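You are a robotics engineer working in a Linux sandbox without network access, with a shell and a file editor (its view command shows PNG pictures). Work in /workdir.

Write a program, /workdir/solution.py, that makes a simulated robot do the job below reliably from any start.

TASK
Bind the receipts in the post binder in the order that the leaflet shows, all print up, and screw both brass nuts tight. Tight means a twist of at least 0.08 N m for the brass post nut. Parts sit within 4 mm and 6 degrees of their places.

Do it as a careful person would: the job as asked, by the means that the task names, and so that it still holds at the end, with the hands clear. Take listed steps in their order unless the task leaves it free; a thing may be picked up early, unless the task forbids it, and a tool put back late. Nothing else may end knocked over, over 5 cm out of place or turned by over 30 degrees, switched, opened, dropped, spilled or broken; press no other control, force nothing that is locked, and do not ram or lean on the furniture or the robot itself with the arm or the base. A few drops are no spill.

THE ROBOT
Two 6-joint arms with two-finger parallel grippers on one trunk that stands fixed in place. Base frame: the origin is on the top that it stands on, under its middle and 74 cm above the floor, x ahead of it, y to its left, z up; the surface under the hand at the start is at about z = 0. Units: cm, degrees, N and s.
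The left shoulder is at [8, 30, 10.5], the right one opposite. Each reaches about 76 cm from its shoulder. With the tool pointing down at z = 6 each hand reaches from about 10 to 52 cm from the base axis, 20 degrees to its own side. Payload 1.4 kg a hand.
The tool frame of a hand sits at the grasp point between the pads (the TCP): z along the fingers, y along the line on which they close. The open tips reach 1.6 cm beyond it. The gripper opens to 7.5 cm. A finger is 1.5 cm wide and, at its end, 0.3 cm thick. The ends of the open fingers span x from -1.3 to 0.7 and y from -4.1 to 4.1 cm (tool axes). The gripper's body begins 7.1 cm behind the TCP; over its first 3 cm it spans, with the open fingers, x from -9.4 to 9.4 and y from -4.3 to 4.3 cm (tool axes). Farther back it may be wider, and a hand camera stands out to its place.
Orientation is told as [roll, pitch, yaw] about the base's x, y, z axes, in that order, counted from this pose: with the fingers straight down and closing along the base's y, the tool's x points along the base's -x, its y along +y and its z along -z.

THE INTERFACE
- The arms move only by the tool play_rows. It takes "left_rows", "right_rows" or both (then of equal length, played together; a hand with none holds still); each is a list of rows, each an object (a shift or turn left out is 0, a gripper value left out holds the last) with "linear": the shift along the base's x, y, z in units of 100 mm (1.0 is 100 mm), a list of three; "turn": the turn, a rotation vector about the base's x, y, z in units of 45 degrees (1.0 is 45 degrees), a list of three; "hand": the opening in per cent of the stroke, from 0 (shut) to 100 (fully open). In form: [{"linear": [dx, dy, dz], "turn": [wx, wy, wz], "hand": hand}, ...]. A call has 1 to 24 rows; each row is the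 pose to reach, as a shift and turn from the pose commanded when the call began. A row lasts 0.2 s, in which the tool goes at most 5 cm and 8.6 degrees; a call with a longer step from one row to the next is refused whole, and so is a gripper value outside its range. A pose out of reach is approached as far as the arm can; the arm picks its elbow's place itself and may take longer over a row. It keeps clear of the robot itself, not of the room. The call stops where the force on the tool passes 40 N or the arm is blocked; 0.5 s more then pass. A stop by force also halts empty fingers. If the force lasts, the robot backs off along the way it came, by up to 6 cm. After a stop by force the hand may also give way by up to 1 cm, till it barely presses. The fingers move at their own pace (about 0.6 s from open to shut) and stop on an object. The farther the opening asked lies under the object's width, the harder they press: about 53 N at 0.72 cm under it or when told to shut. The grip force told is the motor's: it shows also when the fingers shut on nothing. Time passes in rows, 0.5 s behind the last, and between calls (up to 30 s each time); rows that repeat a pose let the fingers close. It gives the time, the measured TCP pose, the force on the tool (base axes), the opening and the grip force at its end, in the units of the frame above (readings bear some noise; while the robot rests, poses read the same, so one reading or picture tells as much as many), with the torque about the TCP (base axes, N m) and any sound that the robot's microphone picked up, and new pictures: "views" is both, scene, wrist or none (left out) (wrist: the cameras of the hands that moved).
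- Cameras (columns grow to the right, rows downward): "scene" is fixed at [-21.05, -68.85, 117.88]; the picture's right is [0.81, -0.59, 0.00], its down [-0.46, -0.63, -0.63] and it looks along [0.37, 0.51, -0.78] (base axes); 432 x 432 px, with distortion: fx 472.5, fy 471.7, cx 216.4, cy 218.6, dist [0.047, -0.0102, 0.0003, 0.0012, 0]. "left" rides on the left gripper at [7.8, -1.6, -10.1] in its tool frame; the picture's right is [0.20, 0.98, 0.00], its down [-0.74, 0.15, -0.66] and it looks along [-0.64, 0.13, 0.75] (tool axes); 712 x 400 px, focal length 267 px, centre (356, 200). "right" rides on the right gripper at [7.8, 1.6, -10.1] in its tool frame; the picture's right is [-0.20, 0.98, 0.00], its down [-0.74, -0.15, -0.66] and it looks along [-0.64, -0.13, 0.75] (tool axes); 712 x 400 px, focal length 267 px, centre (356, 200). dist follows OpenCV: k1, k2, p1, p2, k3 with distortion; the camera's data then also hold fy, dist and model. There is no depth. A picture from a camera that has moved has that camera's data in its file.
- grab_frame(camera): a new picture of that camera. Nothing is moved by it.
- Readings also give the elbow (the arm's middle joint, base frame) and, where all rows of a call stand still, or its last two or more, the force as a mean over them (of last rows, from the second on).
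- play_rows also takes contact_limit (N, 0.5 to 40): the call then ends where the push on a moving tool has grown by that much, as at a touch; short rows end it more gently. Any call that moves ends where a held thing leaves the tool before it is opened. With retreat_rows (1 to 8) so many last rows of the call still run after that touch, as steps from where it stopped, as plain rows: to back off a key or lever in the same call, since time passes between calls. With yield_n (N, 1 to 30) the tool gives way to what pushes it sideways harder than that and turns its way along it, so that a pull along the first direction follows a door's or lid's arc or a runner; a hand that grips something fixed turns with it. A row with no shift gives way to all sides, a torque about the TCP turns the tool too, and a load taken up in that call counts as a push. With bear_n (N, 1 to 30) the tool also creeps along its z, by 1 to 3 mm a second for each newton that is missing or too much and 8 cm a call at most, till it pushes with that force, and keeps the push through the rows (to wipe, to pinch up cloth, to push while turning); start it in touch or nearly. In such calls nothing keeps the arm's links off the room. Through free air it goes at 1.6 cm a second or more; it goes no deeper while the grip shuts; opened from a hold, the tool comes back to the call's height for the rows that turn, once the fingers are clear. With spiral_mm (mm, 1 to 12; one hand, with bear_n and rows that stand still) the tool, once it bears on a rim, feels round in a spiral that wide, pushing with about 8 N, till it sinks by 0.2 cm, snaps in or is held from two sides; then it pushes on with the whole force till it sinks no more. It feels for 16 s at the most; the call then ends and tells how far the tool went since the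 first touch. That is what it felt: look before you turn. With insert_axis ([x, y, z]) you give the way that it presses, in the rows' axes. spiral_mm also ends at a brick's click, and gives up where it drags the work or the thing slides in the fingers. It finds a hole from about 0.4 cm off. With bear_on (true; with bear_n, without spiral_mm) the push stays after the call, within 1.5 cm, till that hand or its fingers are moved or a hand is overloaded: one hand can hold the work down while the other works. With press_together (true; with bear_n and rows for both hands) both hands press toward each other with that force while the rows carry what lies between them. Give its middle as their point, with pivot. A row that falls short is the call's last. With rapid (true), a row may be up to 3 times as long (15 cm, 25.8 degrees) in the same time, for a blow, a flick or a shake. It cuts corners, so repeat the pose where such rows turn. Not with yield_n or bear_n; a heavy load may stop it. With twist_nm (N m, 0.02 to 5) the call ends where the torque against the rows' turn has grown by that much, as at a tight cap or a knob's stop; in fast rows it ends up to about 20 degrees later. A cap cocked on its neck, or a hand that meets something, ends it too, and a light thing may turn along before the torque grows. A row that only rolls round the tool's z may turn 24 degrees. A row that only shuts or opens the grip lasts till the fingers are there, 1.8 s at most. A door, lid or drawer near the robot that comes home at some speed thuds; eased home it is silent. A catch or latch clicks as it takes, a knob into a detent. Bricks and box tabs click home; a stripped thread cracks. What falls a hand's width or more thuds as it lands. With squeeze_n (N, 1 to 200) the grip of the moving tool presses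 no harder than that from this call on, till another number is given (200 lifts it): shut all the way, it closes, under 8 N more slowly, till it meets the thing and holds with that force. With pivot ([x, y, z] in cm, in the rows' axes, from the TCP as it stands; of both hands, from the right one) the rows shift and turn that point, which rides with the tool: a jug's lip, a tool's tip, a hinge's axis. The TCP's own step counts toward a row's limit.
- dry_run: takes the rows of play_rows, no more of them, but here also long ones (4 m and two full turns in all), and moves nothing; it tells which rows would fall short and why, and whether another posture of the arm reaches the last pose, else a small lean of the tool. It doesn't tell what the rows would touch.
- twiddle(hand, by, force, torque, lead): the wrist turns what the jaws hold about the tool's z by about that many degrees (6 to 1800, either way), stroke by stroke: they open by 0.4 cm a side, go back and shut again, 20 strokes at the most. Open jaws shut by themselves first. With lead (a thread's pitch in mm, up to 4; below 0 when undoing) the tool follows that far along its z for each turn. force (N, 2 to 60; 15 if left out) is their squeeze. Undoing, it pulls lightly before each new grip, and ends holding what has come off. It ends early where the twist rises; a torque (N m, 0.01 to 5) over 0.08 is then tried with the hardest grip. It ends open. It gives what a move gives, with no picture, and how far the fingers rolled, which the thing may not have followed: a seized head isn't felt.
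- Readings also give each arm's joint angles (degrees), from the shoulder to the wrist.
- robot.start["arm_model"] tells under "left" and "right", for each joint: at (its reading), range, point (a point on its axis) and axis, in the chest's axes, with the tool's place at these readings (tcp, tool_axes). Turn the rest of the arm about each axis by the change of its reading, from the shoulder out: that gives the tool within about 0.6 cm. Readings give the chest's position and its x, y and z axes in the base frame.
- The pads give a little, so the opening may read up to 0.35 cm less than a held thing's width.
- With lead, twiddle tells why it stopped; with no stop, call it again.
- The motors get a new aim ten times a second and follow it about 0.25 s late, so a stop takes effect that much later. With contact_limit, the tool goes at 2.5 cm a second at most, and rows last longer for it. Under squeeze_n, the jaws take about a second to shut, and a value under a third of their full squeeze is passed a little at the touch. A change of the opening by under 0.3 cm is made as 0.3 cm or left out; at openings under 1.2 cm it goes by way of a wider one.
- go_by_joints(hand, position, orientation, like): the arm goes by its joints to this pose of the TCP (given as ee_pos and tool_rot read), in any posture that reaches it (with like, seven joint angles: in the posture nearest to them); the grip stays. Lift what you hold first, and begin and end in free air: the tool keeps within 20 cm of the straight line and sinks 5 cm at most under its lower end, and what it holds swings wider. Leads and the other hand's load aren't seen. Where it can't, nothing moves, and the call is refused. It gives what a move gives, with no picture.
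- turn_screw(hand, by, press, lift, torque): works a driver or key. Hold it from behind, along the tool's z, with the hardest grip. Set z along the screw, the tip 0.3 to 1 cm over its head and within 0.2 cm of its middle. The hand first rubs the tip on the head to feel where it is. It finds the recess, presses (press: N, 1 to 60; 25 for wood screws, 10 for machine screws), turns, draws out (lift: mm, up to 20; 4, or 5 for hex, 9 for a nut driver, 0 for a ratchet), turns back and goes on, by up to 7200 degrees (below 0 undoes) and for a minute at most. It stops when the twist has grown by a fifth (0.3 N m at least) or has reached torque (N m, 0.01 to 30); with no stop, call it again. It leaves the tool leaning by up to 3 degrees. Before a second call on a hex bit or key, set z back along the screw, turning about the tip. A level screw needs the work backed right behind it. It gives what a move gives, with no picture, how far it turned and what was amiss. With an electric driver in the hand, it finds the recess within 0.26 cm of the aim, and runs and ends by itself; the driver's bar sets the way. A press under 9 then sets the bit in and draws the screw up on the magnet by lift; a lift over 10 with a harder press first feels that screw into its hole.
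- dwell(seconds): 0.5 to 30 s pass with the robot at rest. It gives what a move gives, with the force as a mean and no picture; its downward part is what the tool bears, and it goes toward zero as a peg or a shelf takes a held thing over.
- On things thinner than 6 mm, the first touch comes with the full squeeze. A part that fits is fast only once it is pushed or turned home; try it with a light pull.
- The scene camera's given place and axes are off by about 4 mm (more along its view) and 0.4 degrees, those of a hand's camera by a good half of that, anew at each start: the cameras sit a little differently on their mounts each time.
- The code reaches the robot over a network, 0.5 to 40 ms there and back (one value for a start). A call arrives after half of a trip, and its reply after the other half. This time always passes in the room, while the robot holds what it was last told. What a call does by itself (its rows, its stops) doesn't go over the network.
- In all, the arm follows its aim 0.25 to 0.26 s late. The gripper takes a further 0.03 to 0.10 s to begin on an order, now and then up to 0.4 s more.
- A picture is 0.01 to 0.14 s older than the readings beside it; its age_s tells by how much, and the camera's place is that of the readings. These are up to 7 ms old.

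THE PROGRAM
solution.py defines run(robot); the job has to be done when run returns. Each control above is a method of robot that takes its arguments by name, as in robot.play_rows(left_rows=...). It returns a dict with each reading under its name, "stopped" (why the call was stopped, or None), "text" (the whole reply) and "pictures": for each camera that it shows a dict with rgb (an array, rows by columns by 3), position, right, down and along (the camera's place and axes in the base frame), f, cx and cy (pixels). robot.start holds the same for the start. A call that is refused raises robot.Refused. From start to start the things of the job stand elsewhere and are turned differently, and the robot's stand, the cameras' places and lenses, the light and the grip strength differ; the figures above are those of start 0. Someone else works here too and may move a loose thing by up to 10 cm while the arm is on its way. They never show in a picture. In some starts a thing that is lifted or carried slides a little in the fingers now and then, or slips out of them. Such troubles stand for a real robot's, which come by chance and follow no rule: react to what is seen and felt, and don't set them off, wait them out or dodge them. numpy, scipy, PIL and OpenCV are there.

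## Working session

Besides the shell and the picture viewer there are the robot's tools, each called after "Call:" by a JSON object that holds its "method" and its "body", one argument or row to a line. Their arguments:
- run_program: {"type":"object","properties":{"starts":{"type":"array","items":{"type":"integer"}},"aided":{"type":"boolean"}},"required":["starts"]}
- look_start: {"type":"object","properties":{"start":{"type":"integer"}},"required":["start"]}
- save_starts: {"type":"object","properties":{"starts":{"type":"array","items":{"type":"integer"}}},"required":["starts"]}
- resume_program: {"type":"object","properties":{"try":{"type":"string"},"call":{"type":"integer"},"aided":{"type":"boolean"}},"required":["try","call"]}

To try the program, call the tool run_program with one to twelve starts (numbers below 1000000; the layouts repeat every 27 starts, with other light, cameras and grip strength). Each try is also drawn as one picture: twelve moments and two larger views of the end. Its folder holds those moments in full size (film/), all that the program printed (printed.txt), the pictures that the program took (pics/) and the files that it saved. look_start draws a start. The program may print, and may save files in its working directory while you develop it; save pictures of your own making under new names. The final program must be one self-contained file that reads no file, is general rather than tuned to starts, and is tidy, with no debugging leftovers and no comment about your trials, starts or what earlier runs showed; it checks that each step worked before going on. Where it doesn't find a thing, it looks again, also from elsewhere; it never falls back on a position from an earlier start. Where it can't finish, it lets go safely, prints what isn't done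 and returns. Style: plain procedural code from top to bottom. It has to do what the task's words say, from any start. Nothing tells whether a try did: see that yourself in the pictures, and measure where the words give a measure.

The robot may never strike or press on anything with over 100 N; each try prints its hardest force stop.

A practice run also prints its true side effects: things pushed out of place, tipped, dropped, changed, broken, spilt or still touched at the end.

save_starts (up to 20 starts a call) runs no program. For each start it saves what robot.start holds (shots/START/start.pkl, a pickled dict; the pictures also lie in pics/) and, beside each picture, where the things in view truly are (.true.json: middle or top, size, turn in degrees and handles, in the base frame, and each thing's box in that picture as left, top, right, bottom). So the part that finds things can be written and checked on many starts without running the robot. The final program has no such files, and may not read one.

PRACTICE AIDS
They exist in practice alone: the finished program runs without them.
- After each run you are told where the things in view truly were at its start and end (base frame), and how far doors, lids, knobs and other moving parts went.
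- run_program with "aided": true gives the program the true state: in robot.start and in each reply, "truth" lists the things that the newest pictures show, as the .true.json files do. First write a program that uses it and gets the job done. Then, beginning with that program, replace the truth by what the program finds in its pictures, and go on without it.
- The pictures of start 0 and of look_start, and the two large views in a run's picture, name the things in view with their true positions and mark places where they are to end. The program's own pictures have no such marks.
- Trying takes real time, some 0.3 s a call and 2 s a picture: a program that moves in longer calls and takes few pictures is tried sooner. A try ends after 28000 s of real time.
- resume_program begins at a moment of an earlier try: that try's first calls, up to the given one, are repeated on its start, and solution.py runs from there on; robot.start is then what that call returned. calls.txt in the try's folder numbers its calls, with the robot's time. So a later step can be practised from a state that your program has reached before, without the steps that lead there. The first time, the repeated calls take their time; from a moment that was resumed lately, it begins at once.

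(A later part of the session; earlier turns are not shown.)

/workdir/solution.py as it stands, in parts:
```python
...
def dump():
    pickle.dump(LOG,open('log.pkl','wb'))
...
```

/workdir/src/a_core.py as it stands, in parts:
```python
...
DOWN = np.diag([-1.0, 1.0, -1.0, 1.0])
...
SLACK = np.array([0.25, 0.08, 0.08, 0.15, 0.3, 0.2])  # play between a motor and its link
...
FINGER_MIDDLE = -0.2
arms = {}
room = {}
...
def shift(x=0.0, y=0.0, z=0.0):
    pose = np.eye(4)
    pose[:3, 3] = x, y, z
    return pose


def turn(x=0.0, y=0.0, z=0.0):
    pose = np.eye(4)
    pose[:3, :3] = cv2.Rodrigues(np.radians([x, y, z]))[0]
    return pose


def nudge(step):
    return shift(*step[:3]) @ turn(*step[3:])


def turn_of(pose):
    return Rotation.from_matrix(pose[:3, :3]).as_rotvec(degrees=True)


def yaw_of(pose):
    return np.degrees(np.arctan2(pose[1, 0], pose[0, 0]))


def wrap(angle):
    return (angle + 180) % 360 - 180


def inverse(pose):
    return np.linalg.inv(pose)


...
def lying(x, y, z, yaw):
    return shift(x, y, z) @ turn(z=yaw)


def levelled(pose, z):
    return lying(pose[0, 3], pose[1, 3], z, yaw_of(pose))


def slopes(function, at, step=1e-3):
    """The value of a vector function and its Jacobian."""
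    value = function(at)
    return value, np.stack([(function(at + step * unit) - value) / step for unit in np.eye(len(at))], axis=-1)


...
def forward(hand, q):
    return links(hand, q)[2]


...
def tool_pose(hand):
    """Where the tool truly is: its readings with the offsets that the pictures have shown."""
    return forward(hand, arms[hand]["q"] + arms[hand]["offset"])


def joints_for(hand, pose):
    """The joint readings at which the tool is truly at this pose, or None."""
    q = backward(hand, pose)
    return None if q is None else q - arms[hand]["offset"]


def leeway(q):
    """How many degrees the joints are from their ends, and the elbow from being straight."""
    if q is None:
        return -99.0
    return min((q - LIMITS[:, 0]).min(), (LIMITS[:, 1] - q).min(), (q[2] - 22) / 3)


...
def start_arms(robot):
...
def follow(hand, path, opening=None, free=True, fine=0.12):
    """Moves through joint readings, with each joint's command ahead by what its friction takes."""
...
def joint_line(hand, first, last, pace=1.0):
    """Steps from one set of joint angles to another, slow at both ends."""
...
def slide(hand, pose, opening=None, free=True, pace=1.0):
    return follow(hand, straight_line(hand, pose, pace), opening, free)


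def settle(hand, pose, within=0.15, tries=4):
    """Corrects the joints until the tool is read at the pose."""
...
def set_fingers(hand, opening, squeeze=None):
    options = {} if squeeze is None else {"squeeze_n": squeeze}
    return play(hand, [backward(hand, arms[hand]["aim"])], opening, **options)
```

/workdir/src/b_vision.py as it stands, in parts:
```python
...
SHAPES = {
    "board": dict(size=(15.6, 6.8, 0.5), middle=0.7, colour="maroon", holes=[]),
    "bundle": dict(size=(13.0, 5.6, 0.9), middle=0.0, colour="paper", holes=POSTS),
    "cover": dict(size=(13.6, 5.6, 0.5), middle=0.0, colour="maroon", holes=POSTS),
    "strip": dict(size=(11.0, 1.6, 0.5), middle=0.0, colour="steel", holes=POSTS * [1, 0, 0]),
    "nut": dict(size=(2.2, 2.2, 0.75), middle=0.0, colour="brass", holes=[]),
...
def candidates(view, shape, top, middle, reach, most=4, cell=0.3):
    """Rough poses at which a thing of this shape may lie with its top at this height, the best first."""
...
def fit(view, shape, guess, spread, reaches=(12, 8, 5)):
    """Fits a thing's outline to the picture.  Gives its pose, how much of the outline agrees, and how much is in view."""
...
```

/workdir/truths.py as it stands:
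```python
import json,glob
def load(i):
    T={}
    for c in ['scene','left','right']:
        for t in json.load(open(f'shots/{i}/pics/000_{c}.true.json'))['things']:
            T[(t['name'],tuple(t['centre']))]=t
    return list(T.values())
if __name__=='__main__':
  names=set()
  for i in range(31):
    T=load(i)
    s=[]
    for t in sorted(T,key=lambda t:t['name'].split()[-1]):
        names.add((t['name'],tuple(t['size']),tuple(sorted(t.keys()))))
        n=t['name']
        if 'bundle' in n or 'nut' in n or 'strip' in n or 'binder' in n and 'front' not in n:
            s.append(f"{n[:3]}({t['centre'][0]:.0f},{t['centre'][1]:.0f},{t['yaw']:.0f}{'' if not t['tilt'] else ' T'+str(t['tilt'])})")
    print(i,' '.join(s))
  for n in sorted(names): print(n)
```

View /workdir/start0/pics/000_scene.png

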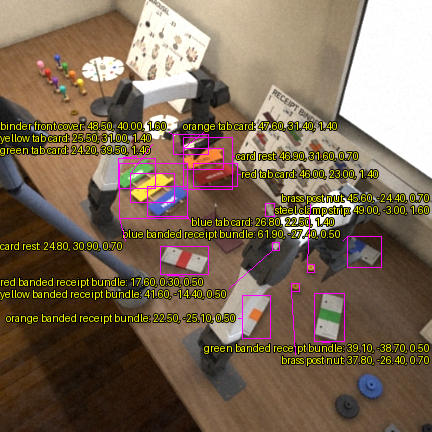

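```bash
cd /workdir && cat xlib.py x1.py xv.py && python3 truths.py | cut -c1-260 && python3 -c "
from truths import load
for t in load(0): print(t)"
```

```text
import numpy as np, cv2, pickle, time, os
from scipy.spatial.transform import Rotation as Rot
R0=np.diag([-1.,1,-1])
def rpy(r,p,y): return Rot.from_euler('xyz',[r,p,y],degrees=True).as_matrix()@R0
def to_rpy(R): return Rot.from_matrix(R@R0).as_euler('xyz',degrees=True)
def rv(R): return Rot.from_matrix(R).as_rotvec(degrees=True)
def ex(v): return Rot.from_rotvec(v,degrees=True).as_matrix()
S={}
LOG=[]
def note(r,tag):
    S['r']=r
    LOG.append((tag,r))
def read(h):
    r=S['r']; return np.array(r[h+'_ee_pos']),rpy(*r[h+'_tool_rot'])
def init(robot):
    S['robot']=robot; note(robot.start,'start')
    S['cmd']={h:read(h) for h in ('left','right')}
def move(h,p,R,hand=None,step=4.0,hold=0,**kw):
    p=np.array(p,float)
    while True:
        p0,Ra=S['cmd'][h]
        d=p-p0; w=rv(R@Ra.T)
        n=int(max(1,np.ceil(np.linalg.norm(d)/step),np.ceil(np.linalg.norm(w)/8.0)))
        m=min(n,24-hold)
        rows=[]
        for k in list(range(1,m+1))+[m]*hold:
            row={'linear':list(d*k/n/10),'turn':list(w*k/n/45)}
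            if hand is not None: row['hand']=hand
            rows.append(row)
        r=S['robot'].play_rows(**{h+'_rows':rows},**kw); note(r,'move')
        S['cmd'][h]=(p0+d*m/n,ex(w*m/n)@Ra)
        q,Q=read(h)
        print(f"t={r['time_s']} {h} cmd",np.round(S['cmd'][h][0],2),np.round(to_rpy(S['cmd'][h][1]),1),'err',np.round(q-S['cmd'][h][0],2),np.round(rv(Q@S['cmd'][h][1].T),1),'F',r[h+'_ft_force'],'w',r[h+'_gripper_width'],r[h+'_grasp_force'],r['stopped'])
        if m==n or r['stopped']: return r
def snap(cam):
    r=S['robot'].grab_frame(camera=cam); LOG.append(('snap',r)); return r
def dump():
    pickle.dump(LOG,open('log.pkl','wb'))
SIDE={'left':1,'right':-1}
LIM=np.array([[-148,173],[-88,118],[2,175],[-88,88],[2,178],[-118,118.]])
def ik(h,p,R):
    s=SIDE[h]
    w=np.asarray(p,float)-R@[4.4,0,16.63]-[6,30*s,10.5]
    az=np.arctan2(w[1],w[0]); c,n=np.cos(az),np.sin(az)
    L=np.array([[c,n,0],[-n,c,0],[0,0,1]])@R
    z=L[:,2]
    side=np.arcsin(np.clip(-z[1],-1,1)); pitch=np.arctan2(z[0],z[2])%(2*np.pi)
    u=np.hypot(w[0],w[1])-2-7.4*np.sin(pitch); v=w[2]-7.4*np.cos(pitch)
    a,b=26.4,np.hypot(6,24.5)
    cs=(u*u+v*v-a*a-b*b)/(2*a*b)
    if abs(cs)>1: return None
    e=np.arccos(cs)
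    j2=np.arctan2(u,v)-np.arctan2(b*np.sin(e),a+b*np.cos(e))
    j3=e+np.arctan2(6,24.5)
    M=(Rot.from_euler('YX',[pitch,side]).as_matrix()).T@L
    j6=np.arctan2(M[1,0],M[0,0])
    q=np.degrees([-s*az,j2,j3,pitch-j2-j3,-s*side+np.pi/2,-s*j6])
    return q
def margin(h,p,R):
    q=ik(h,p,R)
    if q is None: return -99
    return min(np.min(q-LIM[:,0]),np.min(LIM[:,1]-q))
def fk(h,q):
    s=SIDE[h]
    A=Rot.from_euler('z',-s*q[0],degrees=True).as_matrix()
    Y=lambda a:Rot.from_euler('y',a,degrees=True).as_matrix()
    p=np.array([2,0,0.])+Y(q[1])@[0,0,26.4]+Y(q[1]+q[2])@[-6,0,24.5]+Y(q[1]+q[2]+q[3])@[0,0,7.4]
    R=A@Rot.from_euler('YXZ',[q[1]+q[2]+q[3],-s*(q[4]-90),-s*q[5]],degrees=True).as_matrix()
    return np.array([6,30*s,10.5])+A@p+R@[4.4,0,16.63],R
import io,contextlib
def quiet(*a,**k):
    with contextlib.redirect_stdout(io.StringIO()): r=move(*a,**k)
    LOG[-1]=('move',dict(r,cmd=S['cmd'][a[0]]))
    return r
def run(robot):
    init(robot)
    rng=np.random.default_rng(1)
    for h in ('right','left'):
        s=SIDE[h]; n=0
        while n<24:
            p=np.array([rng.uniform(18,44),s*rng.uniform(-2,45),rng.uniform(12.5,16)])
            az=np.degrees(np.arctan2(p[1]-30*s,p[0]-6))
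            R=ex([0,0,az])@ex([0,-rng.uniform(0,20),0])@rpy(0,0,rng.uniform(-90,90))
            p0,Ra=S['cmd'][h]
            if min(margin(h,p0+(p-p0)*t,ex(rv(R@Ra.T)*t)@Ra) for t in np.linspace(.05,1,20))<3: continue
            quiet(h,p,R,hold=2,views='wrist'); n+=1
        if h=='right':
            p,R=(30,-10,12),rpy(0,-10,80)
            quiet(h,(32,-25,12),rpy(0,-10,0));quiet(h,p,R)
            q0=ik(h,p,R)
            for a in list(np.arange(-2,0,.5))+list(np.arange(0,2,.1)):
                quiet(h,*fk(h,q0+a*np.array([.5,1,-1,1,1,1])))
            quiet(h,(32,-25,12),rpy(0,-10,0));quiet(h,(30,-45,13),rpy(0,-10,-30))
    dump()
from xlib import *
def cam_of(pic):
    return dict(rgb=pic['rgb'],p=np.array(pic['position'],float),R=Rot.from_matrix(np.array([pic['right'],pic['down'],pic['along']]).T).as_matrix(),f=pic['f'],c=np.array([pic['cx'],pic['cy']]))
def proj(cam,P):
    q=(np.asarray(P)-cam['p'])@cam['R']
    return q[...,:2]/np.maximum(q[...,2:],1e-3)*cam['f']+cam['c']
def rz(a): return ex([0,0,a])
def box(t):
    l,w,_=t['size']; z0,z1=t['foot_top_z']
    if 'back' in t['name']: z1=0.5
    c=np.array([[l,w],[l,-w],[-l,-w],[-l,w]])/2
    return np.c_[c,np.full(4,z1)]@rz(t['yaw']).T+[t['centre'][0],t['centre'][1],0]
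def truth_of(L):
    T={}
    for tag,r in L:
        for t in r.get('truth',[]): T[(t['name'],tuple(t['centre']))]=t
    return list(T.values())
from scipy.optimize import least_squares
def chroma(rgb):
    l=np.log(rgb.astype(np.float32)+10)
    return np.dstack([l[...,0]-l[...,1],l[...,2]-l[...,1],l[...,1]])
def sample(img,uv):
    sh=uv.shape[:-1]
    m=uv.reshape(-1,uv.shape[-2],2).astype(np.float32)
    o=cv2.remap(img,m[...,0],m[...,1],cv2.INTER_LINEAR,borderMode=cv2.BORDER_REPLICATE)
    return o.reshape(sh+o.shape[2:])
FA=np.array([[(349,163),(355,180),(366,317),(486,313),(503,350),(503,400),(263,400),(263,354),(284,283)],[(277,175),(288,193),(298,327),(342,327),(355,360),(355,400),(139,400),(139,364),(178,293)]])
FB=np.array([[(352,163),(367,200),(430,282),(437,312),(440,366),(440,400),(350,400),(350,340),(347,175)],[(431,148),(463,182),(577,265),(598,293),(548,366),(555,400),(466,400),(464,340),(428,160)]])
def free_mask(h,width,pad=7):
    m=np.zeros((400,712),np.uint8)
    for F in (FA,FB): cv2.fillPoly(m,[np.int32(F[0]+(F[1]-F[0])*width/7.5)],1)
    cv2.fillPoly(m,[np.int32([(195,374),(500,349),(520,400),(195,400)])],1)
    m=cv2.dilate(m,cv2.getStructuringElement(cv2.MORPH_ELLIPSE,(2*pad+1,2*pad+1)))
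    return 1-(m if h=='right' else m[:,::-1])
PROTO=dict(wood=(.23,-.24),paper=(.01,-.04),red=(.9,-.04),orange=(.55,-.62),yellow=(.1,-.85),green=(-.62,-.55),blue=(-.33,.62),maroon=(.38,.05))
def phi(C,k):
    w=np.array(PROTO['wood']);d=np.array(PROTO[k])-w
    x=C[...,:2]-w; t=x@d/(d@d); o=np.abs(x@[d[1],-d[0]])/(d@d)
    return (np.clip(t*1.3,0,1)*np.clip(2-2.5*o/np.maximum(t,.6),0,1)).astype(np.float32)
0 gre(39,-39,35) ora(22,-25,23) blu(62,-27,103) red(18,0,-56) yel(42,-14,10) bra(46,-24,-151) bra(38,-26,-145) ste(49,-3,-117)
1 gre(41,-37,155) ora(26,-26,9) blu(22,-38,-173) red(17,-11,36) yel(48,-21,96) bra(56,-34,38) bra(51,-9,-77) ste(42,-5,-91)
2 gre(43,-39,3) ora(18,-46,64) blu(45,-55,-67) red(25,-28,175) yel(43,-27,-171) bra(22,-16,-21) bra(34,-54,148) ste(46,-13,-106)
3 gre(45,-15,-4) ora(17,-10,-25) blu(40,-29,-108) red(55,-33,-116) yel(46,-7,0) bra(58,-22,107) bra(22,-31,-83) ste(43,4,-110)
4 gre(41,-58,-161) ora(28,-37,11) blu(17,-46,177) red(16,-15,128) yel(47,-27,-61) bra(51,-42,21) bra(38,-37,175) ste(41,-10,-62)
5 bin(32,27,-90) gre(48,-2,-109) ora(17,11,12) blu(33,-4,-70) red(19,-10,140) yel(42,12,9) bra(61,2,165) bra(51,-14,-101) ste(41,31,-89)
6 bin(32,17,-90) gre(38,-18,-9) ora(54,-9,-175) blu(12,-12,100) red(14,5,114) yel(45,4,-176) bra(59,-16,-170) bra(30,-6,-70) ste(42,14,-72)
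7 bin(32,17,-90) gre(18,-16,-49) ora(23,-4,174) blu(36,-17,167) red(14,12,42) yel(46,7,-28) bra(37,-4,48) bra(46,-4,163) ste(45,23,-56)
8 gre(42,-38,12) ora(41,-28,177) blu(33,-51,162) red(23,-34,-179) yel(16,-14,6) bra(53,-45,-56) ste(43,-15,-114)
9 gre(40,-12,-158) ora(17,-16,11) blu(55,-33,-33) red(20,-1,88) yel(22,-35,-66) bra(40,4,-48) bra(46,-22,69) ste(47,4,-91)
10 gre(41,-20,-38) ora(20,10,-48) blu(45,-36,-132) red(15,-17,156) yel(46,-6,6) bra(27,-10,58) bra(60,-20,-92) ste(46,9,-72)
11 bin(32,37,-90) gre(44,18,-138) ora(28,15,0) blu(60,-4,79) red(20,27,-11) yel(30,6,-4) bra(29,-7,-178) bra(43,-1,-142) ste(48,37,-114)
12 gre(44,-31,118) ora(26,-24,-99) blu(28,-40,-91) red(18,-7,-54) yel(45,-14,-25) bra(43,-45,165) bra(35,-35,76) ste(44,-1,-65)
13 gre(55,-20,2) ora(22,-12,28) blu(33,-29,-29) red(17,10,10) yel(42,-7,1) bra(39,11,-137) bra(56,-29,-140) ste(46,3,-102)
14 gre(44,-45,73) ora(30,-47,11) blu(17,-56,-2) red(20,-19,25) yel(59,-56,14) bra(41,-31,87) bra(48,-56,-49) ste(42,-18,-101)
15 gre(43,-31,-79) ora(28,-24,13) blu(24,-41,129) red(22,-1,-70) yel(46,-18,-2) bra(55,-29,0) bra(60,-32,-109) ste(46,-6,-109)
16 gre(49,-27,-97) ora(24,-26,-16) blu(33,-45,-98) red(15,-7,-63) yel(53,-42,9) bra(42,-15,-98) bra(25,-3,5) ste(43,-1,-100)
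17 gre(19,39,-170) ora(20,14,178) blu(28,-0,24) red(19,30,-8) yel(43,21,-170) bra(42,14,30) bra(53,-2,66) ste(44,42,-98)
18 gre(44,-15,0) ora(22,-19,4) blu(50,-29,-93) red(26,-7,1) yel(42,-7,3) bra(19,6,145) bra(29,-35,-15) ste(50,12,-101)
19 gre(39,-30,16) ora(21,-23,-46) blu(20,-43,2) red(17,-8,-1) yel(44,-18,158) bra(32,-40,-153) bra(57,-36,144) ste(46,-2,-92)
20 gre(49,-34,56) ora(29,-18,0) blu(18,-42,155) red(18,-2,118) yel(46,-16,3) bra(40,-26,91) bra(38,-44,47) ste(44,-6,-66)
21 gre(46,-46,0) ora(20,-43,152) blu(43,-59,53) red(19,-29,168) yel(19,-61,32) bra(56,-56,108) bra(44,-20,60) ste(48,-30,-74)
22 gre(44,-22,137) ora(26,-16,32) blu(23,-35,100) red(17,-1,0) yel(44,-4,-153) bra(59,-26,6) bra(43,-36,80) ste(46,11,-79)
23 gre(54,-64,140) ora(27,-44,7) blu(35,-57,-12) red(16,-22,7) yel(44,-41,-61) bra(8,-54,-84) bra(46,-54,-131) ste(49,-24,-92)
24 gre(51,-20,172) ora(36,-11,51) blu(23,-32,130) red(15,-1,102) yel(53,-33,-162) bra(19,-19,153) bra(41,-36,130) ste(50,10,-82)
25 bin(32,12,-90) gre(42,-27,-91) ora(20,-21,-5) blu(57,-25,42) red(18,-4,-5) yel(45,-9,-94) bra(39,7,-153) bra(37,-7,14) ste(48,8,-92)
26 gre(47,-29,-106) ora(24,-15,10) blu(20,-25,-165) red(21,3,100) yel(37,-10,-80) bra(36,-24,-35) bra(44,-3,3) ste(44,8,-109)
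27 gre(39,-39,35) ora(22,-25,23) blu(62,-27,103) red(18,0,-56) yel(42,-14,10) bra(46,-24,-151) bra(38,-26,-145) ste(49,-3,-117)
28 gre(41,-37,155) ora(26,-26,9) blu(22,-38,-173) red(17,-11,36) yel(48,-21,96) bra(56,-34,38) bra(51,-9,-77) ste(42,-5,-91)
29 gre(43,-39,3) ora(18,-46,64) blu(45,-55,-67) red(25,-28,175) yel(43,-27,-171) bra(22,-16,-21) bra(34,-54,148) ste(46,-13,-106)
30 gre(45,-15,-4) ora(17,-10,-25) blu(40,-29,-108) red(55,-33,-116) yel(46,-7,0) bra(58,-22,107) bra(22,-31,-83) ste(43,4,-110)
('bar rest', (9.0, 4.0, 1.3), ('box', 'centre', 'foot_top_z', 'name', 'size', 'tilt', 'yaw'))
('bar rest', (9.0, 4.0, 1.3), ('centre', 'foot_top_z', 'name', 'size', 'tilt', 'yaw'))
('binder back board', (15.6, 6.8, 8.3), ('centre', 'foot_top_z', 'name', 'size', 'tilt', 'yaw'))
('binder front cover', (13.6, 5.6, 0.5), ('centre', 'foot_top_z', 'name', 'size', 'tilt', 'yaw'))
('blue banded receipt bundle', (13.0, 5.6, 0.9), ('box', 'centre', 'foot_top_z', 'name', 'size', 'tilt', 'yaw'))
('blue banded receipt bundle', (13.0, 5.6, 0.9), ('centre', 'foot_top_z', 'name', 'size', 'tilt', 'yaw'))
('blue gear', (6.0, 6.0, 1.8), ('box', 'centre', 'foot_top_z', 'name', 'size', 'tilt', 'yaw'))
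('blue tab card', (14.4, 5.6, 0.2), ('centre', 'foot_top_z', 'name', 'size', 'tilt', 'yaw'))
('brass post nut', (2.2, 2.2, 1.3), ('box', 'centre', 'foot_top_z', 'name', 'size', 'tilt', 'yaw'))
('brass post nut', (2.2, 2.2, 1.3), ('centre', 'foot_top_z', 'name', 'size', 'tilt', 'yaw'))
('card rest', (25.0, 10.0, 1.3), ('centre', 'foot_top_z', 'name', 'size', 'tilt', 'yaw'))
('green banded receipt bundle', (13.0, 5.6, 0.9), ('box', 'centre', 'foot_top_z', 'name', 'size', 'tilt', 'yaw'))
('green banded receipt bundle', (13.0, 5.6, 0.9), ('centre', 'foot_top_z', 'name', 'size', 'tilt', 'yaw'))
('green tab card', (14.4, 5.6, 0.2), ('centre', 'foot_top_z', 'name', 'size', 'tilt', 'yaw'))
('orange banded receipt bundle', (13.0, 5.6, 0.9), ('box', 'centre', 'foot_top_z', 'name', 'size', 'tilt', 'yaw'))
('orange banded receipt bundle', (13.0, 5.6, 0.9), ('centre', 'foot_top_z', 'name', 'size', 'tilt', 'yaw'))
('orange tab card', (14.4, 5.6, 0.2), ('box', 'centre', 'foot_top_z', 'name', 'size', 'tilt', 'yaw'))
('orange tab card', (14.4, 5.6, 0.2), ('centre', 'foot_top_z', 'name', 'size', 'tilt', 'yaw'))
('red banded receipt bundle', (13.0, 5.6, 0.9), ('box', 'centre', 'foot_top_z', 'name', 'size', 'tilt', 'yaw'))
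('red banded receipt bundle', (13.0, 5.6, 0.9), ('centre', 'foot_top_z', 'name', 'size', 'tilt', 'yaw'))
('red tab card', (14.4, 5.6, 0.2), ('box', 'centre', 'foot_top_z', 'name', 'size', 'tilt', 'yaw'))
('red tab card', (14.4, 5.6, 0.2), ('centre', 'foot_top_z', 'name', 'size', 'tilt', 'yaw'))
('small blue stamp', (2.5, 1.9, 5.8), ('centre', 'foot_top_z', 'name', 'size', 'tilt', 'yaw'))
('small red stamp', (2.5, 1.9, 5.8), ('centre', 'foot_top_z', 'name', 'size', 'tilt', 'yaw'))
('small stamp wheel', (13.9, 14.0, 3.0), ('centre', 'foot_top_z', 'name', 'size', 'tilt', 'yaw'))
('steel clamp strip', (11.0, 1.6, 0.5), ('box', 'centre', 'foot_top_z', 'name', 'size', 'tilt', 'yaw'))
('steel clamp strip', (11.0, 1.6, 0.5), ('centre', 'foot_top_z', 'name', 'size', 'tilt', 'yaw'))
('yellow banded receipt bundle', (13.0, 5.6, 0.9), ('box', 'centre', 'foot_top_z', 'name', 'size', 'tilt', 'yaw'))
('yellow banded receipt bundle', (13.0, 5.6, 0.9), ('centre', 'foot_top_z', 'name', 'size', 'tilt', 'yaw'))
('yellow tab card', (14.4, 5.6, 0.2), ('centre', 'foot_top_z', 'name', 'size', 'tilt', 'yaw'))
{'name': 'green tab card', 'centre': [24.2, 39.5, 1.4], 'size': [14.4, 5.6, 0.2], 'yaw': 9.0, 'tilt': 0, 'foot_top_z': [1.3, 1.5]}
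{'name': 'green banded receipt bundle', 'centre': [39.1, -38.7, 0.5], 'size': [13.0, 5.6, 0.9], 'yaw': 35.0, 'tilt': 0, 'foot_top_z': [0.0, 0.9], 'box': [143, 39, 322, 191]}
{'name': 'orange tab card', 'centre': [47.6, 31.4, 1.4], 'size': [14.4, 5.6, 0.2], 'yaw': -11.0, 'tilt': 0, 'foot_top_z': [1.3, 1.5]}
{'name': 'orange banded receipt bundle', 'centre': [22.5, -25.1, 0.5], 'size': [13.0, 5.6, 0.9], 'yaw': 23.0, 'tilt': 0, 'foot_top_z': [0.0, 0.9]}
{'name': 'blue tab card', 'centre': [26.8, 22.5, 1.4], 'size': [14.4, 5.6, 0.2], 'yaw': 9.0, 'tilt': 0, 'foot_top_z': [1.3, 1.5]}
{'name': 'blue banded receipt bundle', 'centre': [61.9, -27.4, 0.5], 'size': [13.0, 5.6, 0.9], 'yaw': 103.0, 'tilt': 0, 'foot_top_z': [0.0, 0.9], 'box': [353, 240, 451, 299]}
{'name': 'red tab card', 'centre': [46.0, 23.0, 1.4], 'size': [14.4, 5.6, 0.2], 'yaw': -11.0, 'tilt': 0, 'foot_top_z': [1.3, 1.5]}
{'name': 'red banded receipt bundle', 'centre': [17.6, 0.3, 0.5], 'size': [13.0, 5.6, 0.9], 'yaw': -56.0, 'tilt': 0, 'foot_top_z': [0.0, 0.9]}
{'name': 'yellow tab card', 'centre': [25.5, 31.0, 1.4], 'size': [14.4, 5.6, 0.2], 'yaw': 9.0, 'tilt': 0, 'foot_top_z': [1.3, 1.5]}
{'name': 'yellow banded receipt bundle', 'centre': [41.6, -14.4, 0.5], 'size': [13.0, 5.6, 0.9], 'yaw': 10.0, 'tilt': 0, 'foot_top_z': [0.0, 0.9], 'box': [489, 0, 586, 165]}
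{'name': 'binder front cover', 'centre': [48.5, 40.0, 1.6], 'size': [13.6, 5.6, 0.5], 'yaw': -11.0, 'tilt': 0, 'foot_top_z': [1.3, 1.8]}
{'name': 'steel clamp strip', 'centre': [49.0, -3.0, 1.6], 'size': [11.0, 1.6, 0.5], 'yaw': -117.0, 'tilt': 0, 'foot_top_z': [1.3, 1.8], 'box': [611, 117, 712, 161]}
{'name': 'brass post nut', 'centre': [45.6, -24.4, 0.7], 'size': [2.2, 2.2, 1.3], 'yaw': -151.0, 'tilt': 0, 'foot_top_z': [0.0, 1.3], 'box': [406, 145, 429, 171]}
{'name': 'brass post nut', 'centre': [37.8, -26.4, 0.7], 'size': [2.2, 2.2, 1.3], 'yaw': -145.0, 'tilt': 0, 'foot_top_z': [0.0, 1.3], 'box': [365, 56, 396, 90]}
{'name': 'card rest', 'centre': [46.9, 31.6, 0.7], 'size': [25.0, 10.0, 1.3], 'yaw': -101.0, 'tilt': 0, 'foot_top_z': [0.0, 1.3]}
{'name': 'card rest', 'centre': [24.8, 30.9, 0.7], 'size': [25.0, 10.0, 1.3], 'yaw': -81.0, 'tilt': 0, 'foot_top_z': [0.0, 1.3]}
```

View /workdir/v/a.png

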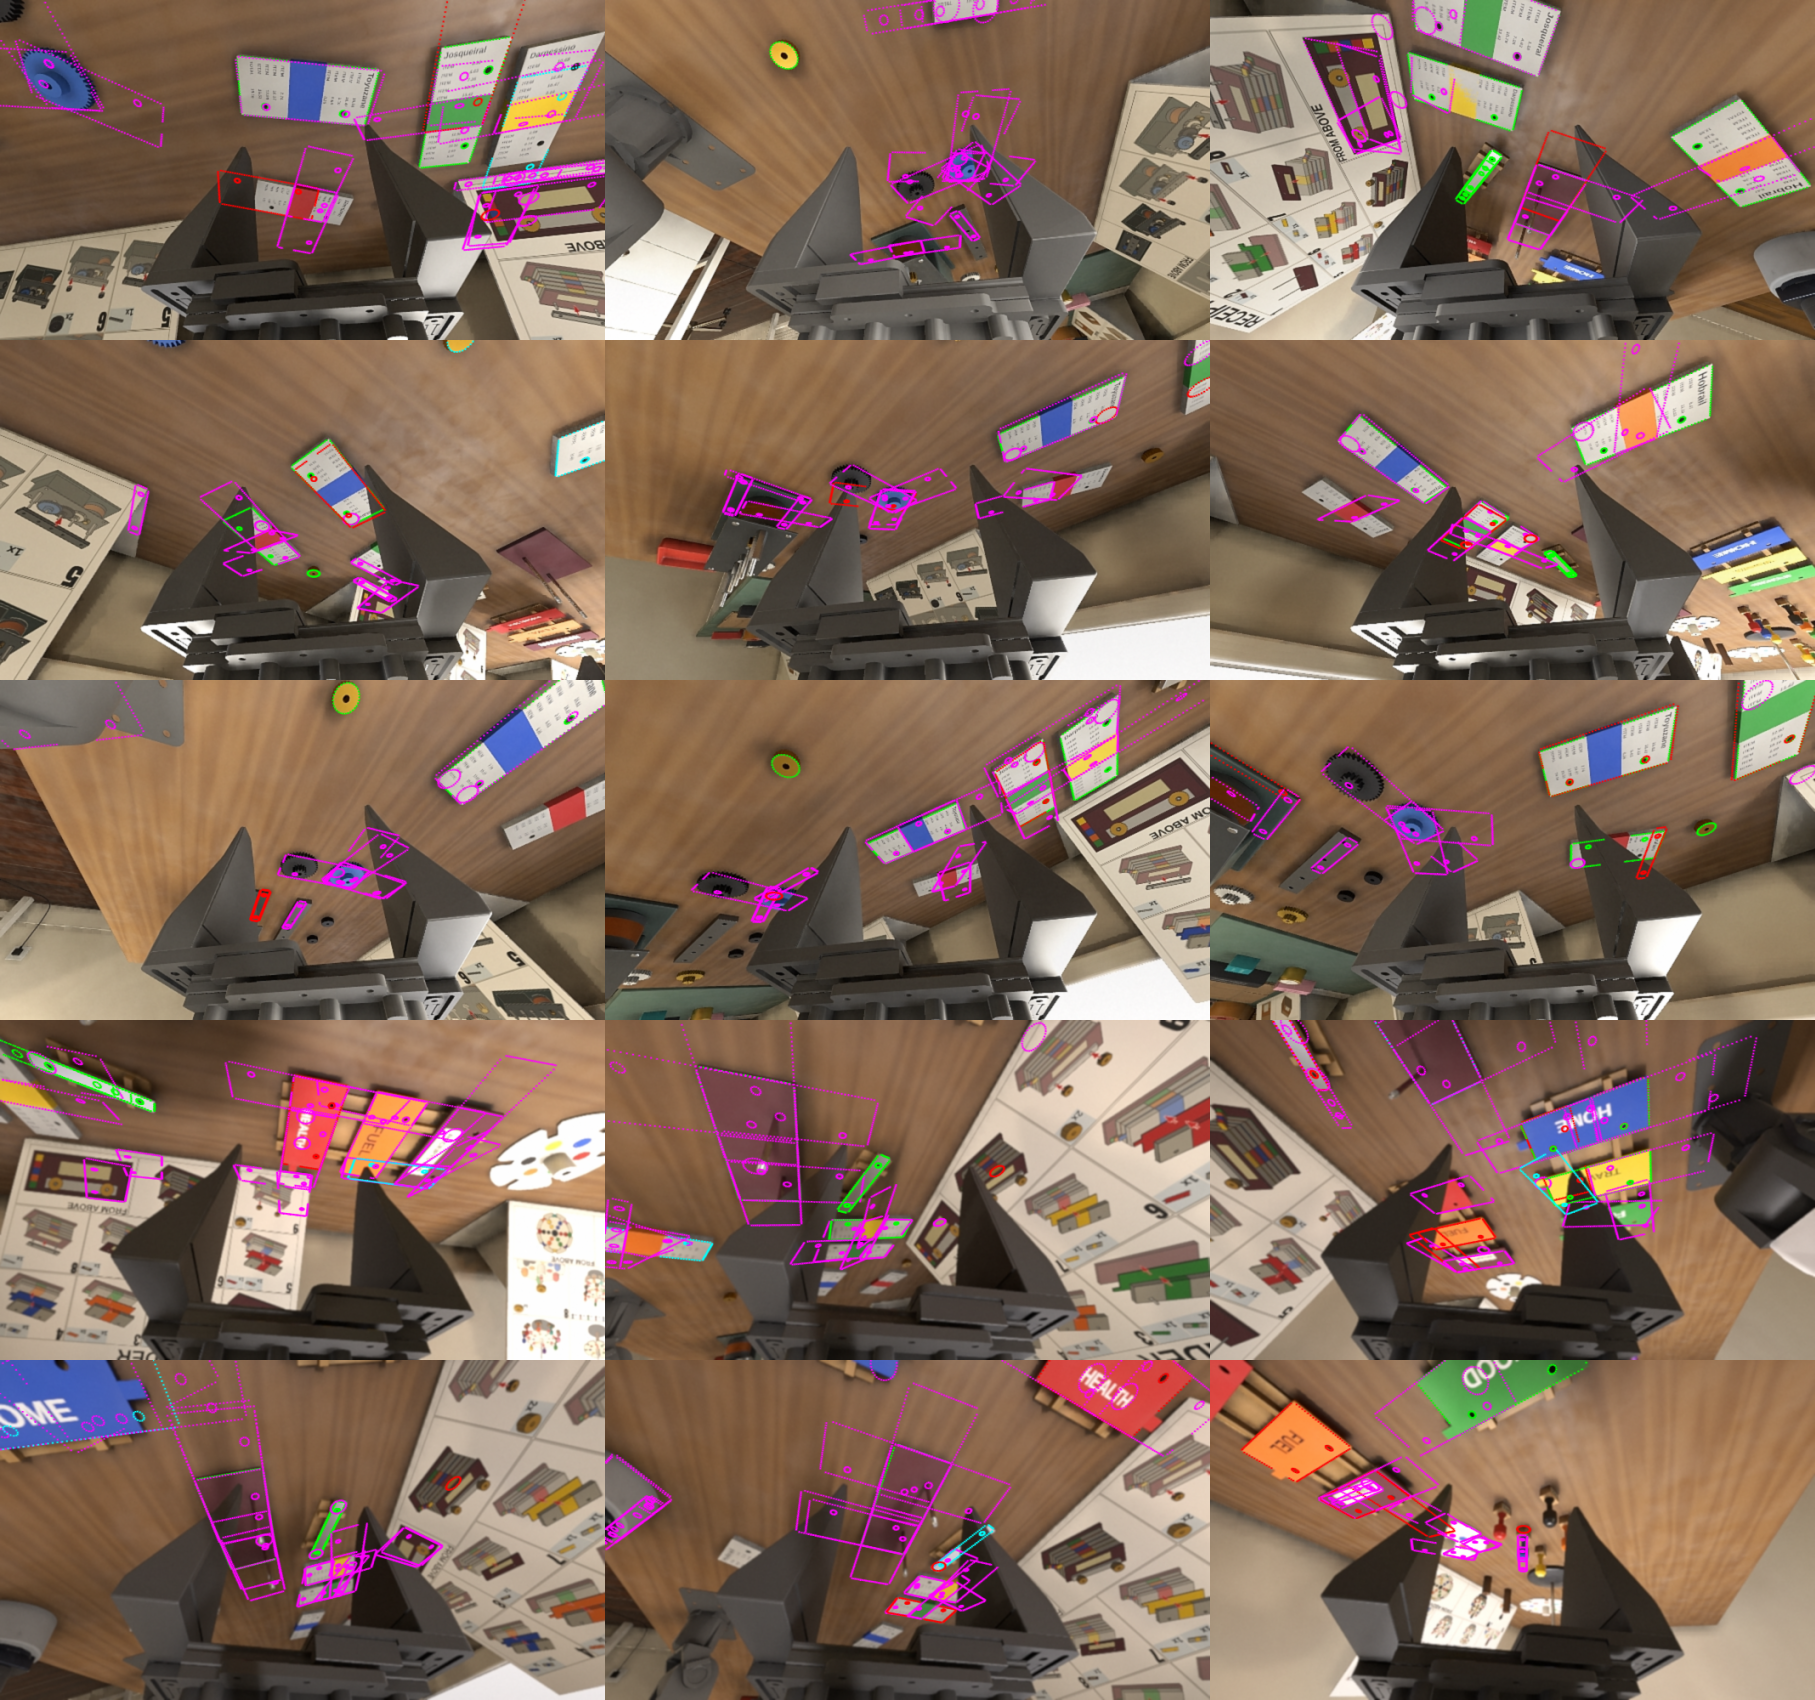

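```bash
cd /workdir && ls runs/007_start3 runs/007_start3/pics | head -30; head -c 1500 runs/007_start3/calls.txt; echo; cat runs/007_start3/pics/001_right.json | head -c 1500; python3 - <<'E'
import pickle
L=pickle.load(open('/workdir/runs/007_start3/log.pkl','rb'))
r=L[1][1]
print(r.keys()); print(r['text']); print(r.get('truth'))
print({k:(v if k!='rgb' else v.shape) for k,v in r['pictures']['right'].items()})
E
```

```text
runs/007_start3:
calls.txt
film
film.png
log.pkl
pics
printed.txt
solution.py

runs/007_start3/pics:
000_left.json
000_left.png
000_right.json
000_right.png
000_scene.json
000_scene.png
001_right.json
001_right.png
002_right.json
002_right.png
003_right.json
003_right.png
005_right.json
005_right.png
006_right.json
006_right.png
008_right.json
008_right.png
009_right.json
009_right.png
1 2.6 s play_rows
2 4.8 s play_rows
3 7.7 s play_rows
4 9.9 s play_rows
5 13.7 s play_rows
6 15.4 s play_rows
7 17.7 s play_rows
8 20.5 s play_rows
9 22.5 s play_rows
10 27.0 s play_rows
11 29.0 s play_rows
12 34.0 s play_rows
13 35.5 s play_rows
14 38.7 s play_rows
15 40.5 s play_rows
16 42.9 s play_rows
17 47.8 s play_rows
18 52.6 s play_rows
19 54.6 s play_rows
20 58.3 s play_rows
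21 62.5 s play_rows
22 65.1 s play_rows
23 67.7 s play_rows
24 70.4 s play_rows
25 72.2 s play_rows
26 74.7 s play_rows
27 75.5 s play_rows
28 76.2 s play_rows
29 77.0 s play_rows
30 77.7 s play_rows
31 78.5 s play_rows
32 79.2 s play_rows
33 80.0 s play_rows
34 80.8 s play_rows
35 81.5 s play_rows
36 82.3 s play_rows
37 83.0 s play_rows
38 83.8 s play_rows
39 84.5 s play_rows
40 85.3 s play_rows
41 86.0 s play_rows
42 86.8 s play_rows
43 87.5 s play_rows
44 88.3 s play_rows
45 89.0 s play_rows
46 89.8 s play_rows
47 90.5 s play_rows
48 91.3 s play_rows
49 92.0 s play_rows
50 92.8 s play_rows
51 95.3 s play_rows
52 97.1 s play_rows
53 99.2 s play_rows
54 101.4 s play_rows
55 103.4 s play_rows
56 106.0 s play_rows
57 107.3 s play_rows
58 111.3 s play_rows
59 114.3 s play_rows
60 116.6 s play_rows
61 120.2 s play_rows
62 122.4 s play_rows
63 124.5 s play_rows
64 129.7 s play_rows
65 134.5 s play_rows
66 136.2 s play_rows
67 140.2 s play_rows
68 143.6 s play_rows
69 147.2 s play_rows
70 150.5 s play_rows
71 153.9 s play_rows
72 156.7 s play_rows
73 161.5 s play_rows
74 166.3 s play_rows
75 168.5 s p
{"position": [26.38, -33.99, 20.63], "right": [0.9165, 0.338, 0.214], "down": [0.0372, -0.6046, 0.7956], "along": [0.3983, -0.7212, -0.5667], "f": 266.7, "cx": 356.0, "cy": 200.0, "age_s": 0.048}dict_keys(['stopped', 'text', 'time_s', 'left_ee_pos', 'left_tool_rot', 'left_ft_force', 'left_mean force', 'left_torque', 'left_gripper_width', 'left_grasp_force', 'left_joint angles', 'left_elbow', 'right_ee_pos', 'right_tool_rot', 'right_ft_force', 'right_mean force', 'right_torque', 'right_gripper_width', 'right_grasp_force', 'right_joint angles', 'right_elbow', "right joints allow a turn about the tool's z of", 'chest position', 'chest axes', 'truth', 'pictures', 'cmd'])
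time_s: 2.6
left_ee_pos: [39.72, 29.26, 11.17]
left_tool_rot: [-0.8, 0.7, 0.5]
left_ft_force: [-0.6, -0.2, 0.6]
left_mean force: [-0.15, 0.21, 0.15]
left_torque: [0.01, -0.01, 0.02]
left_gripper_width: 7.5
left_grasp_force: 0.1
left_joint angles: [0.7, 25.1, 0.0, 77.0, 78.6, 89.1, 1.1]
left_elbow: [19.2, 29.79, 34.41]
right_ee_pos: [31.37, -42.84, 12.91]
right_tool_rot: [9.8, -15.5, -60.8]
right_ft_force: [5.1, -2.4, 3.3]
right_mean force: [5.13, -2.34, 3.63]
right_torque: [-0.05, 0.12, 0.06]
right_gripper_width: 7.5
right_grasp_force: 0.1
right_joint angles: [-31.6, -5.9, 0.0, 109.3, 58.4, 88.9, 28.0]
right_elbow: [5.41, -29.59, 36.8]
right joints allow a turn about the tool's z of: [90.0, -160.0]
chest position: [-0.0, 0.02, 10.51]
chest axes: [[1.0, 0.0, 0.0], [0.0, 1.0, 0.0], [0.0, 0.0, 1.0]]
[{'name': 'green tab card', 'centre': [21.7, 40.7, 1.4], 'size': [14.4, 5.6, 0.2], 'yaw': -1.0, 'tilt': 0, 'foot_top_z': [1.3, 1.5]}, {'name': 'green banded receipt bundle', 'centre': [45.0, -14.8, 0.5], 'size': [13.0, 5.6, 0.9], 'yaw': -4.0, 'tilt': 0, 'foot_top_z': [0.0, 0.9]}, {'name': 'orange tab card', 'centre': [46.5, 35.9, 1.4], 'size': [14.4, 5.6, 0.2], 'yaw': -2.0, 'tilt': 0, 'foot_top_z': [1.3, 1.5]}, {'name': 'orange banded receipt bundle', 'centre': [17.3, -9.5, 0.5], 'size': [13.0, 5.6, 0.9], 'yaw': -25.0, 'tilt': 0, 'foot_top_z': [0.0, 0.9]}, {'name': 'blue tab card', 'centre': [21.5, 23.5, 1.4], 'size': [14.4, 5.6, 0.2], 'yaw': -1.0, 'tilt': 0, 'foot_top_z': [1.3, 1.5]}, {'name': 'blue banded receipt bundle', 'centre': [39.7, -29.4, 0.5], 'size': [13.0, 5.6, 0.9], 'yaw': -108.0, 'tilt': 0, 'foot_top_z': [0.0, 0.9]}, {'name': 'red tab card', 'centre': [46.1, 27.3, 1.4], 'size': [14.4, 5.6, 0.2], 'yaw': -2.0, 'tilt': 0, 'foot_top_z': [1.3, 1.5]}, {'name': 'red banded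 receipt bundle', 'centre': [54.6, -33.2, 0.5], 'size': [13.0, 5.6, 0.9], 'yaw': -116.0, 'tilt': 0, 'foot_top_z': [0.0, 0.9]}, {'name': 'yellow tab card', 'centre': [21.6, 32.1, 1.4], 'size': [14.4, 5.6, 0.2], 'yaw': -1.0, 'tilt': 0, 'foot_top_z': [1.3, 1.5]}, {'name': 'yellow banded receipt bundle', 'centre': [46.5, -7.2, 0.5], 'size': [13.0, 5.6, 0.9], 'yaw': 0.0, 'tilt': 0, 'foot_top_z': [0.0, 0.9]}, {'name': 'binder front cover', 'centre': [46.1, 44.5, 1.6], 'size': [13.6, 5.6, 0.5], 'yaw': -2.0, 'tilt': 0, 'foot_top_z': [1.3, 1.8]}, {'name': 'steel clamp strip', 'centre': [43.1, 4.1, 1.6], 'size': [11.0, 1.6, 0.5], 'yaw': -110.0, 'tilt': 0, 'foot_top_z': [1.3, 1.8]}, {'name': 'brass post nut', 'centre': [57.5, -21.6, 0.7], 'size': [2.2, 2.2, 1.3], 'yaw': 107.0, 'tilt': 0, 'foot_top_z': [0.0, 1.3]}, {'name': 'brass post nut', 'centre': [22.2, -31.1, 0.7], 'size': [2.2, 2.2, 1.3], 'yaw': -83.0, 'tilt': 0, 'foot_top_z': [0.0, 1.3]}, {'name': 'card rest', 'centre': [45.8, 35.9, 0.7], 'size': [25.0, 10.0, 1.3], 'yaw': -92.0, 'tilt': 0, 'foot_top_z': [0.0, 1.3]}, {'name': 'blue gear', 'centre': [33.5, -53.0, 0.9], 'size': [6.0, 6.0, 1.8], 'yaw': -90.0, 'tilt': 0, 'foot_top_z': [0.0, 1.8]}]
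{'position': array([ 26.38, -33.99,  20.63]), 'right': array([0.9165, 0.338 , 0.214 ]), 'down': array([ 0.0372, -0.6046,  0.7956]), 'along': array([ 0.3983, -0.7212, -0.5667]), 'f': 266.7, 'cx': 356.0, 'cy': 200.0, 'age_s': 0.048, 'rgb': (400, 712, 3)}
```

```bash
cd /workdir && cat > dev.py <<'E'


# ---- DEV
import pickle, time
np.set_printoptions(precision=2, suppress=True, linewidth=200)
TRUTH = {}
LOG = []
class Spy:
    def __init__(s, r):
        s.r = r; s.start = r.start; s.n = 0; s.note(r.start); s.verbose = False; s.last = r.start
    def note(s, reply):
        for t in reply.get('truth') or []:
            if 'nut' in t['name']:
                continue
            TRUTH[t['name']] = t
        if reply.get('truth'):
            TRUTH['nuts'] = [t for t in reply['truth'] if 'nut' in t['name']]
    def __getattr__(s, name):
        def call(**k):
            reply = getattr(s.r, name)(**k); s.n += 1; s.note(reply)
            if name != 'grab_frame': s.last = reply
            extra = [l for l in reply['text'].split('\n') if not l.startswith(('left', 'right', 'chest', 'time_s'))]
            if name != 'grab_frame' and (extra or reply['stopped']): print('   [%d]' % s.n, name, reply['stopped'], extra)
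            return reply
        return call
_look = look
def look(hand, tag=''):
    v = _look(hand)
    LOG.append(dict(n=room['robot'].n, hand=hand, q=v['q'], offset=arms[hand]['offset'].copy(), width=arms[hand]['width'], tag=tag, truth=dict(TRUTH), aim=arms[hand]['aim']))
    pickle.dump(LOG, open('log.pkl', 'wb'))
    return v
def tname(name):
    return {'board': 'binder back board', 'cover': 'binder front cover', 'strip': 'steel clamp strip'}.get(name, name.replace(' card', ' tab card').replace(' bundle', ' banded receipt bundle'))
def shape_of(name): return SHAPES['bundle' if 'bundle' in name else name]
def true_pose(name):
    t = TRUTH[tname(name)]
    p = lying(t['centre'][0], t['centre'][1], 0.5 if name == 'board' else t['foot_top_z'][1], t['yaw'])
    return p @ shift(x=-0.7) if name == 'board' or 'card' in name else p
def show(name):
    t = TRUTH[tname(name)]; return f"{name} {t['centre']} yaw {t['yaw']} tilt {t['tilt']} z {t['foot_top_z']}"
def pp(p): return f"{p[:3,3]} {turn_of(p @ DOWN if p[2,2] < 0 else p)}"
def force(hand):
    r = room['robot'].last; return f"F {r[hand+'_ft_force']} T {r[hand+'_torque']} w {r[hand+'_gripper_width']} g {r[hand+'_grasp_force']}"
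def go(hand, pose, opening=None):
    q = joints_for(hand, pose)
    assert leeway(q) > 0, (pp(pose), q)
    return follow(hand, joint_line(hand, arms[hand]['q'], q), opening)
def calib(view, found, true):
    hand = view['hand']; arm = arms[hand]; inc = inverse(view['pose']) @ found['pose']
    def err(c):
        p = inverse(true) @ forward(hand, view['q'] + c[:6]) @ arm['mount'] @ inc @ nudge(c[6:]); return np.r_[p[:3, 3], turn_of(p)]
    for _ in range(1):
        e, J = slopes(err, np.r_[arm['offset'], np.zeros(6)]); A, B = J[:, :6], J[:, 6:]
        N = B @ found['covariance'] @ B.T + A * SLACK ** 2 @ A.T + np.diag([.1, .1, .1, .3, .3, .5]) ** 2
        K = arm['doubt'] @ A.T @ np.linalg.inv(A @ arm['doubt'] @ A.T + N)
        arm['offset'] = arm['offset'] - K @ e; arm['doubt'] = arm['doubt'] - K @ A @ arm['doubt']
    view['pose'] = forward(hand, view['q'] + arm['offset']) @ arm['mount']; found['pose'] = view['pose'] @ inc
    print('calib err', e, 'offset', arm['offset'], 'agree %.2f' % found['agree'])
def dev_find(hand, name, cal=True):
    v = look(hand, name); t = true_pose(name); sh = shape_of(name); best = None
    for g in candidates(v, sh, t[2, 3], t[:3, 3], 4, 2) + [t]:
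        if abs(wrap(yaw_of(g) - yaw_of(t))) > 90: g = g @ shift(x=sh['middle']) @ turn(z=180) @ shift(x=-sh['middle'])
        f = fit(v, sh, g, [1, 1, 1, 4, 4, 5])
        if best is None or f['agree'] > best['agree']: best = f
    if cal: calib(v, best, t)
    print('found', name, pp(best['pose']), 'agree %.2f seen %.2f' % (best['agree'], best['seen']), '|', show(name))
    return best['pose']
def begin(robot):
    start_arms(Spy(robot))
E
cat > mk <<'E'
#!/bin/bash
cd /workdir; cat src/a_core.py src/b_vision.py dev.py "$@" > solution.py; python3 -m py_compile solution.py
E
chmod +x mk
cat > e1.py <<'E'
def hold(part, flip, dz):
    return part @ turn(z=180 * flip) @ shift(x=FINGER_MIDDLE * 1.0, z=dz) @ DOWN
def run(robot):
    begin(robot); h = 'right'
    TRUTH.setdefault('binder back board', dict(centre=[32.5, 2.4, 4], yaw=-90, tilt=0, foot_top_z=[0, 8.3]))
    go(h, lying(35, -20, 13, 40) @ DOWN, 7.5); dev_find(h, 'yellow bundle')
    go(h, lying(32.5, 1, 13, 90) @ DOWN); board = dev_find(h, 'board')
    go(h, lying(32.5, 3.1, 10.5, 90) @ DOWN); board = dev_find(h, 'board')
    name = 'red bundle'
    go(h, hold(true_pose(name), 1, 11)); part = dev_find(h, name)
    part = levelled(part, 0.9)
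    slide(h, hold(part, 1, 4)); settle(h, hold(part, 1, 4)); part = levelled(dev_find(h, name), 0.9)
    slide(h, hold(part, 1, 0.9)); print('down', pp(tool_pose(h)), pp(hold(part, 1, 0.9)), force(h)); look(h, 'down')
    set_fingers(h, 0, 25); print(force(h)); look(h, 'shut'); print(show(name))
    slide(h, hold(part, 1, 11), pace=1.5); print(force(h))
    v = look(h, 'held'); print(show(name))
    f = fit(v, shape_of(name), tool_pose(h) @ inverse(hold(np.eye(4), 1, 0.9)), [1, 1, 1, 4, 4, 5]); inhand = inverse(tool_pose(h)) @ f['pose']
    print('inhand', pp(inhand), f['agree'], f['seen'], pp(f['pose']))
    above = lambda z: levelled(board, z) @ inverse(inhand)
    go(h, above(11)); settle(h, above(11)); print(pp(tool_pose(h)), pp(above(11))); look(h, 'above'); print(show(name))
    slide(h, above(9.8)); settle(h, above(9.8), .06, 6); print(pp(tool_pose(h)), pp(above(9.8))); look(h, 'above'); print(show(name), force(h))
    for z in (9, 8.2, 7, 5, 3, 1.6):
        slide(h, above(z), free=False); look(h, 'z'); print(z, pp(tool_pose(h)), show(name), force(h))
        if TRUTH[tname(name)]['centre'][2] > z + 1.2: return
    set_fingers(h, 7.5); look(h, 'open'); print(show(name))
    slide(h, above(12)); look(h, 'up'); print(show(name), show('board'))
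E
./mk e1.py
```

```text
(no output)
```

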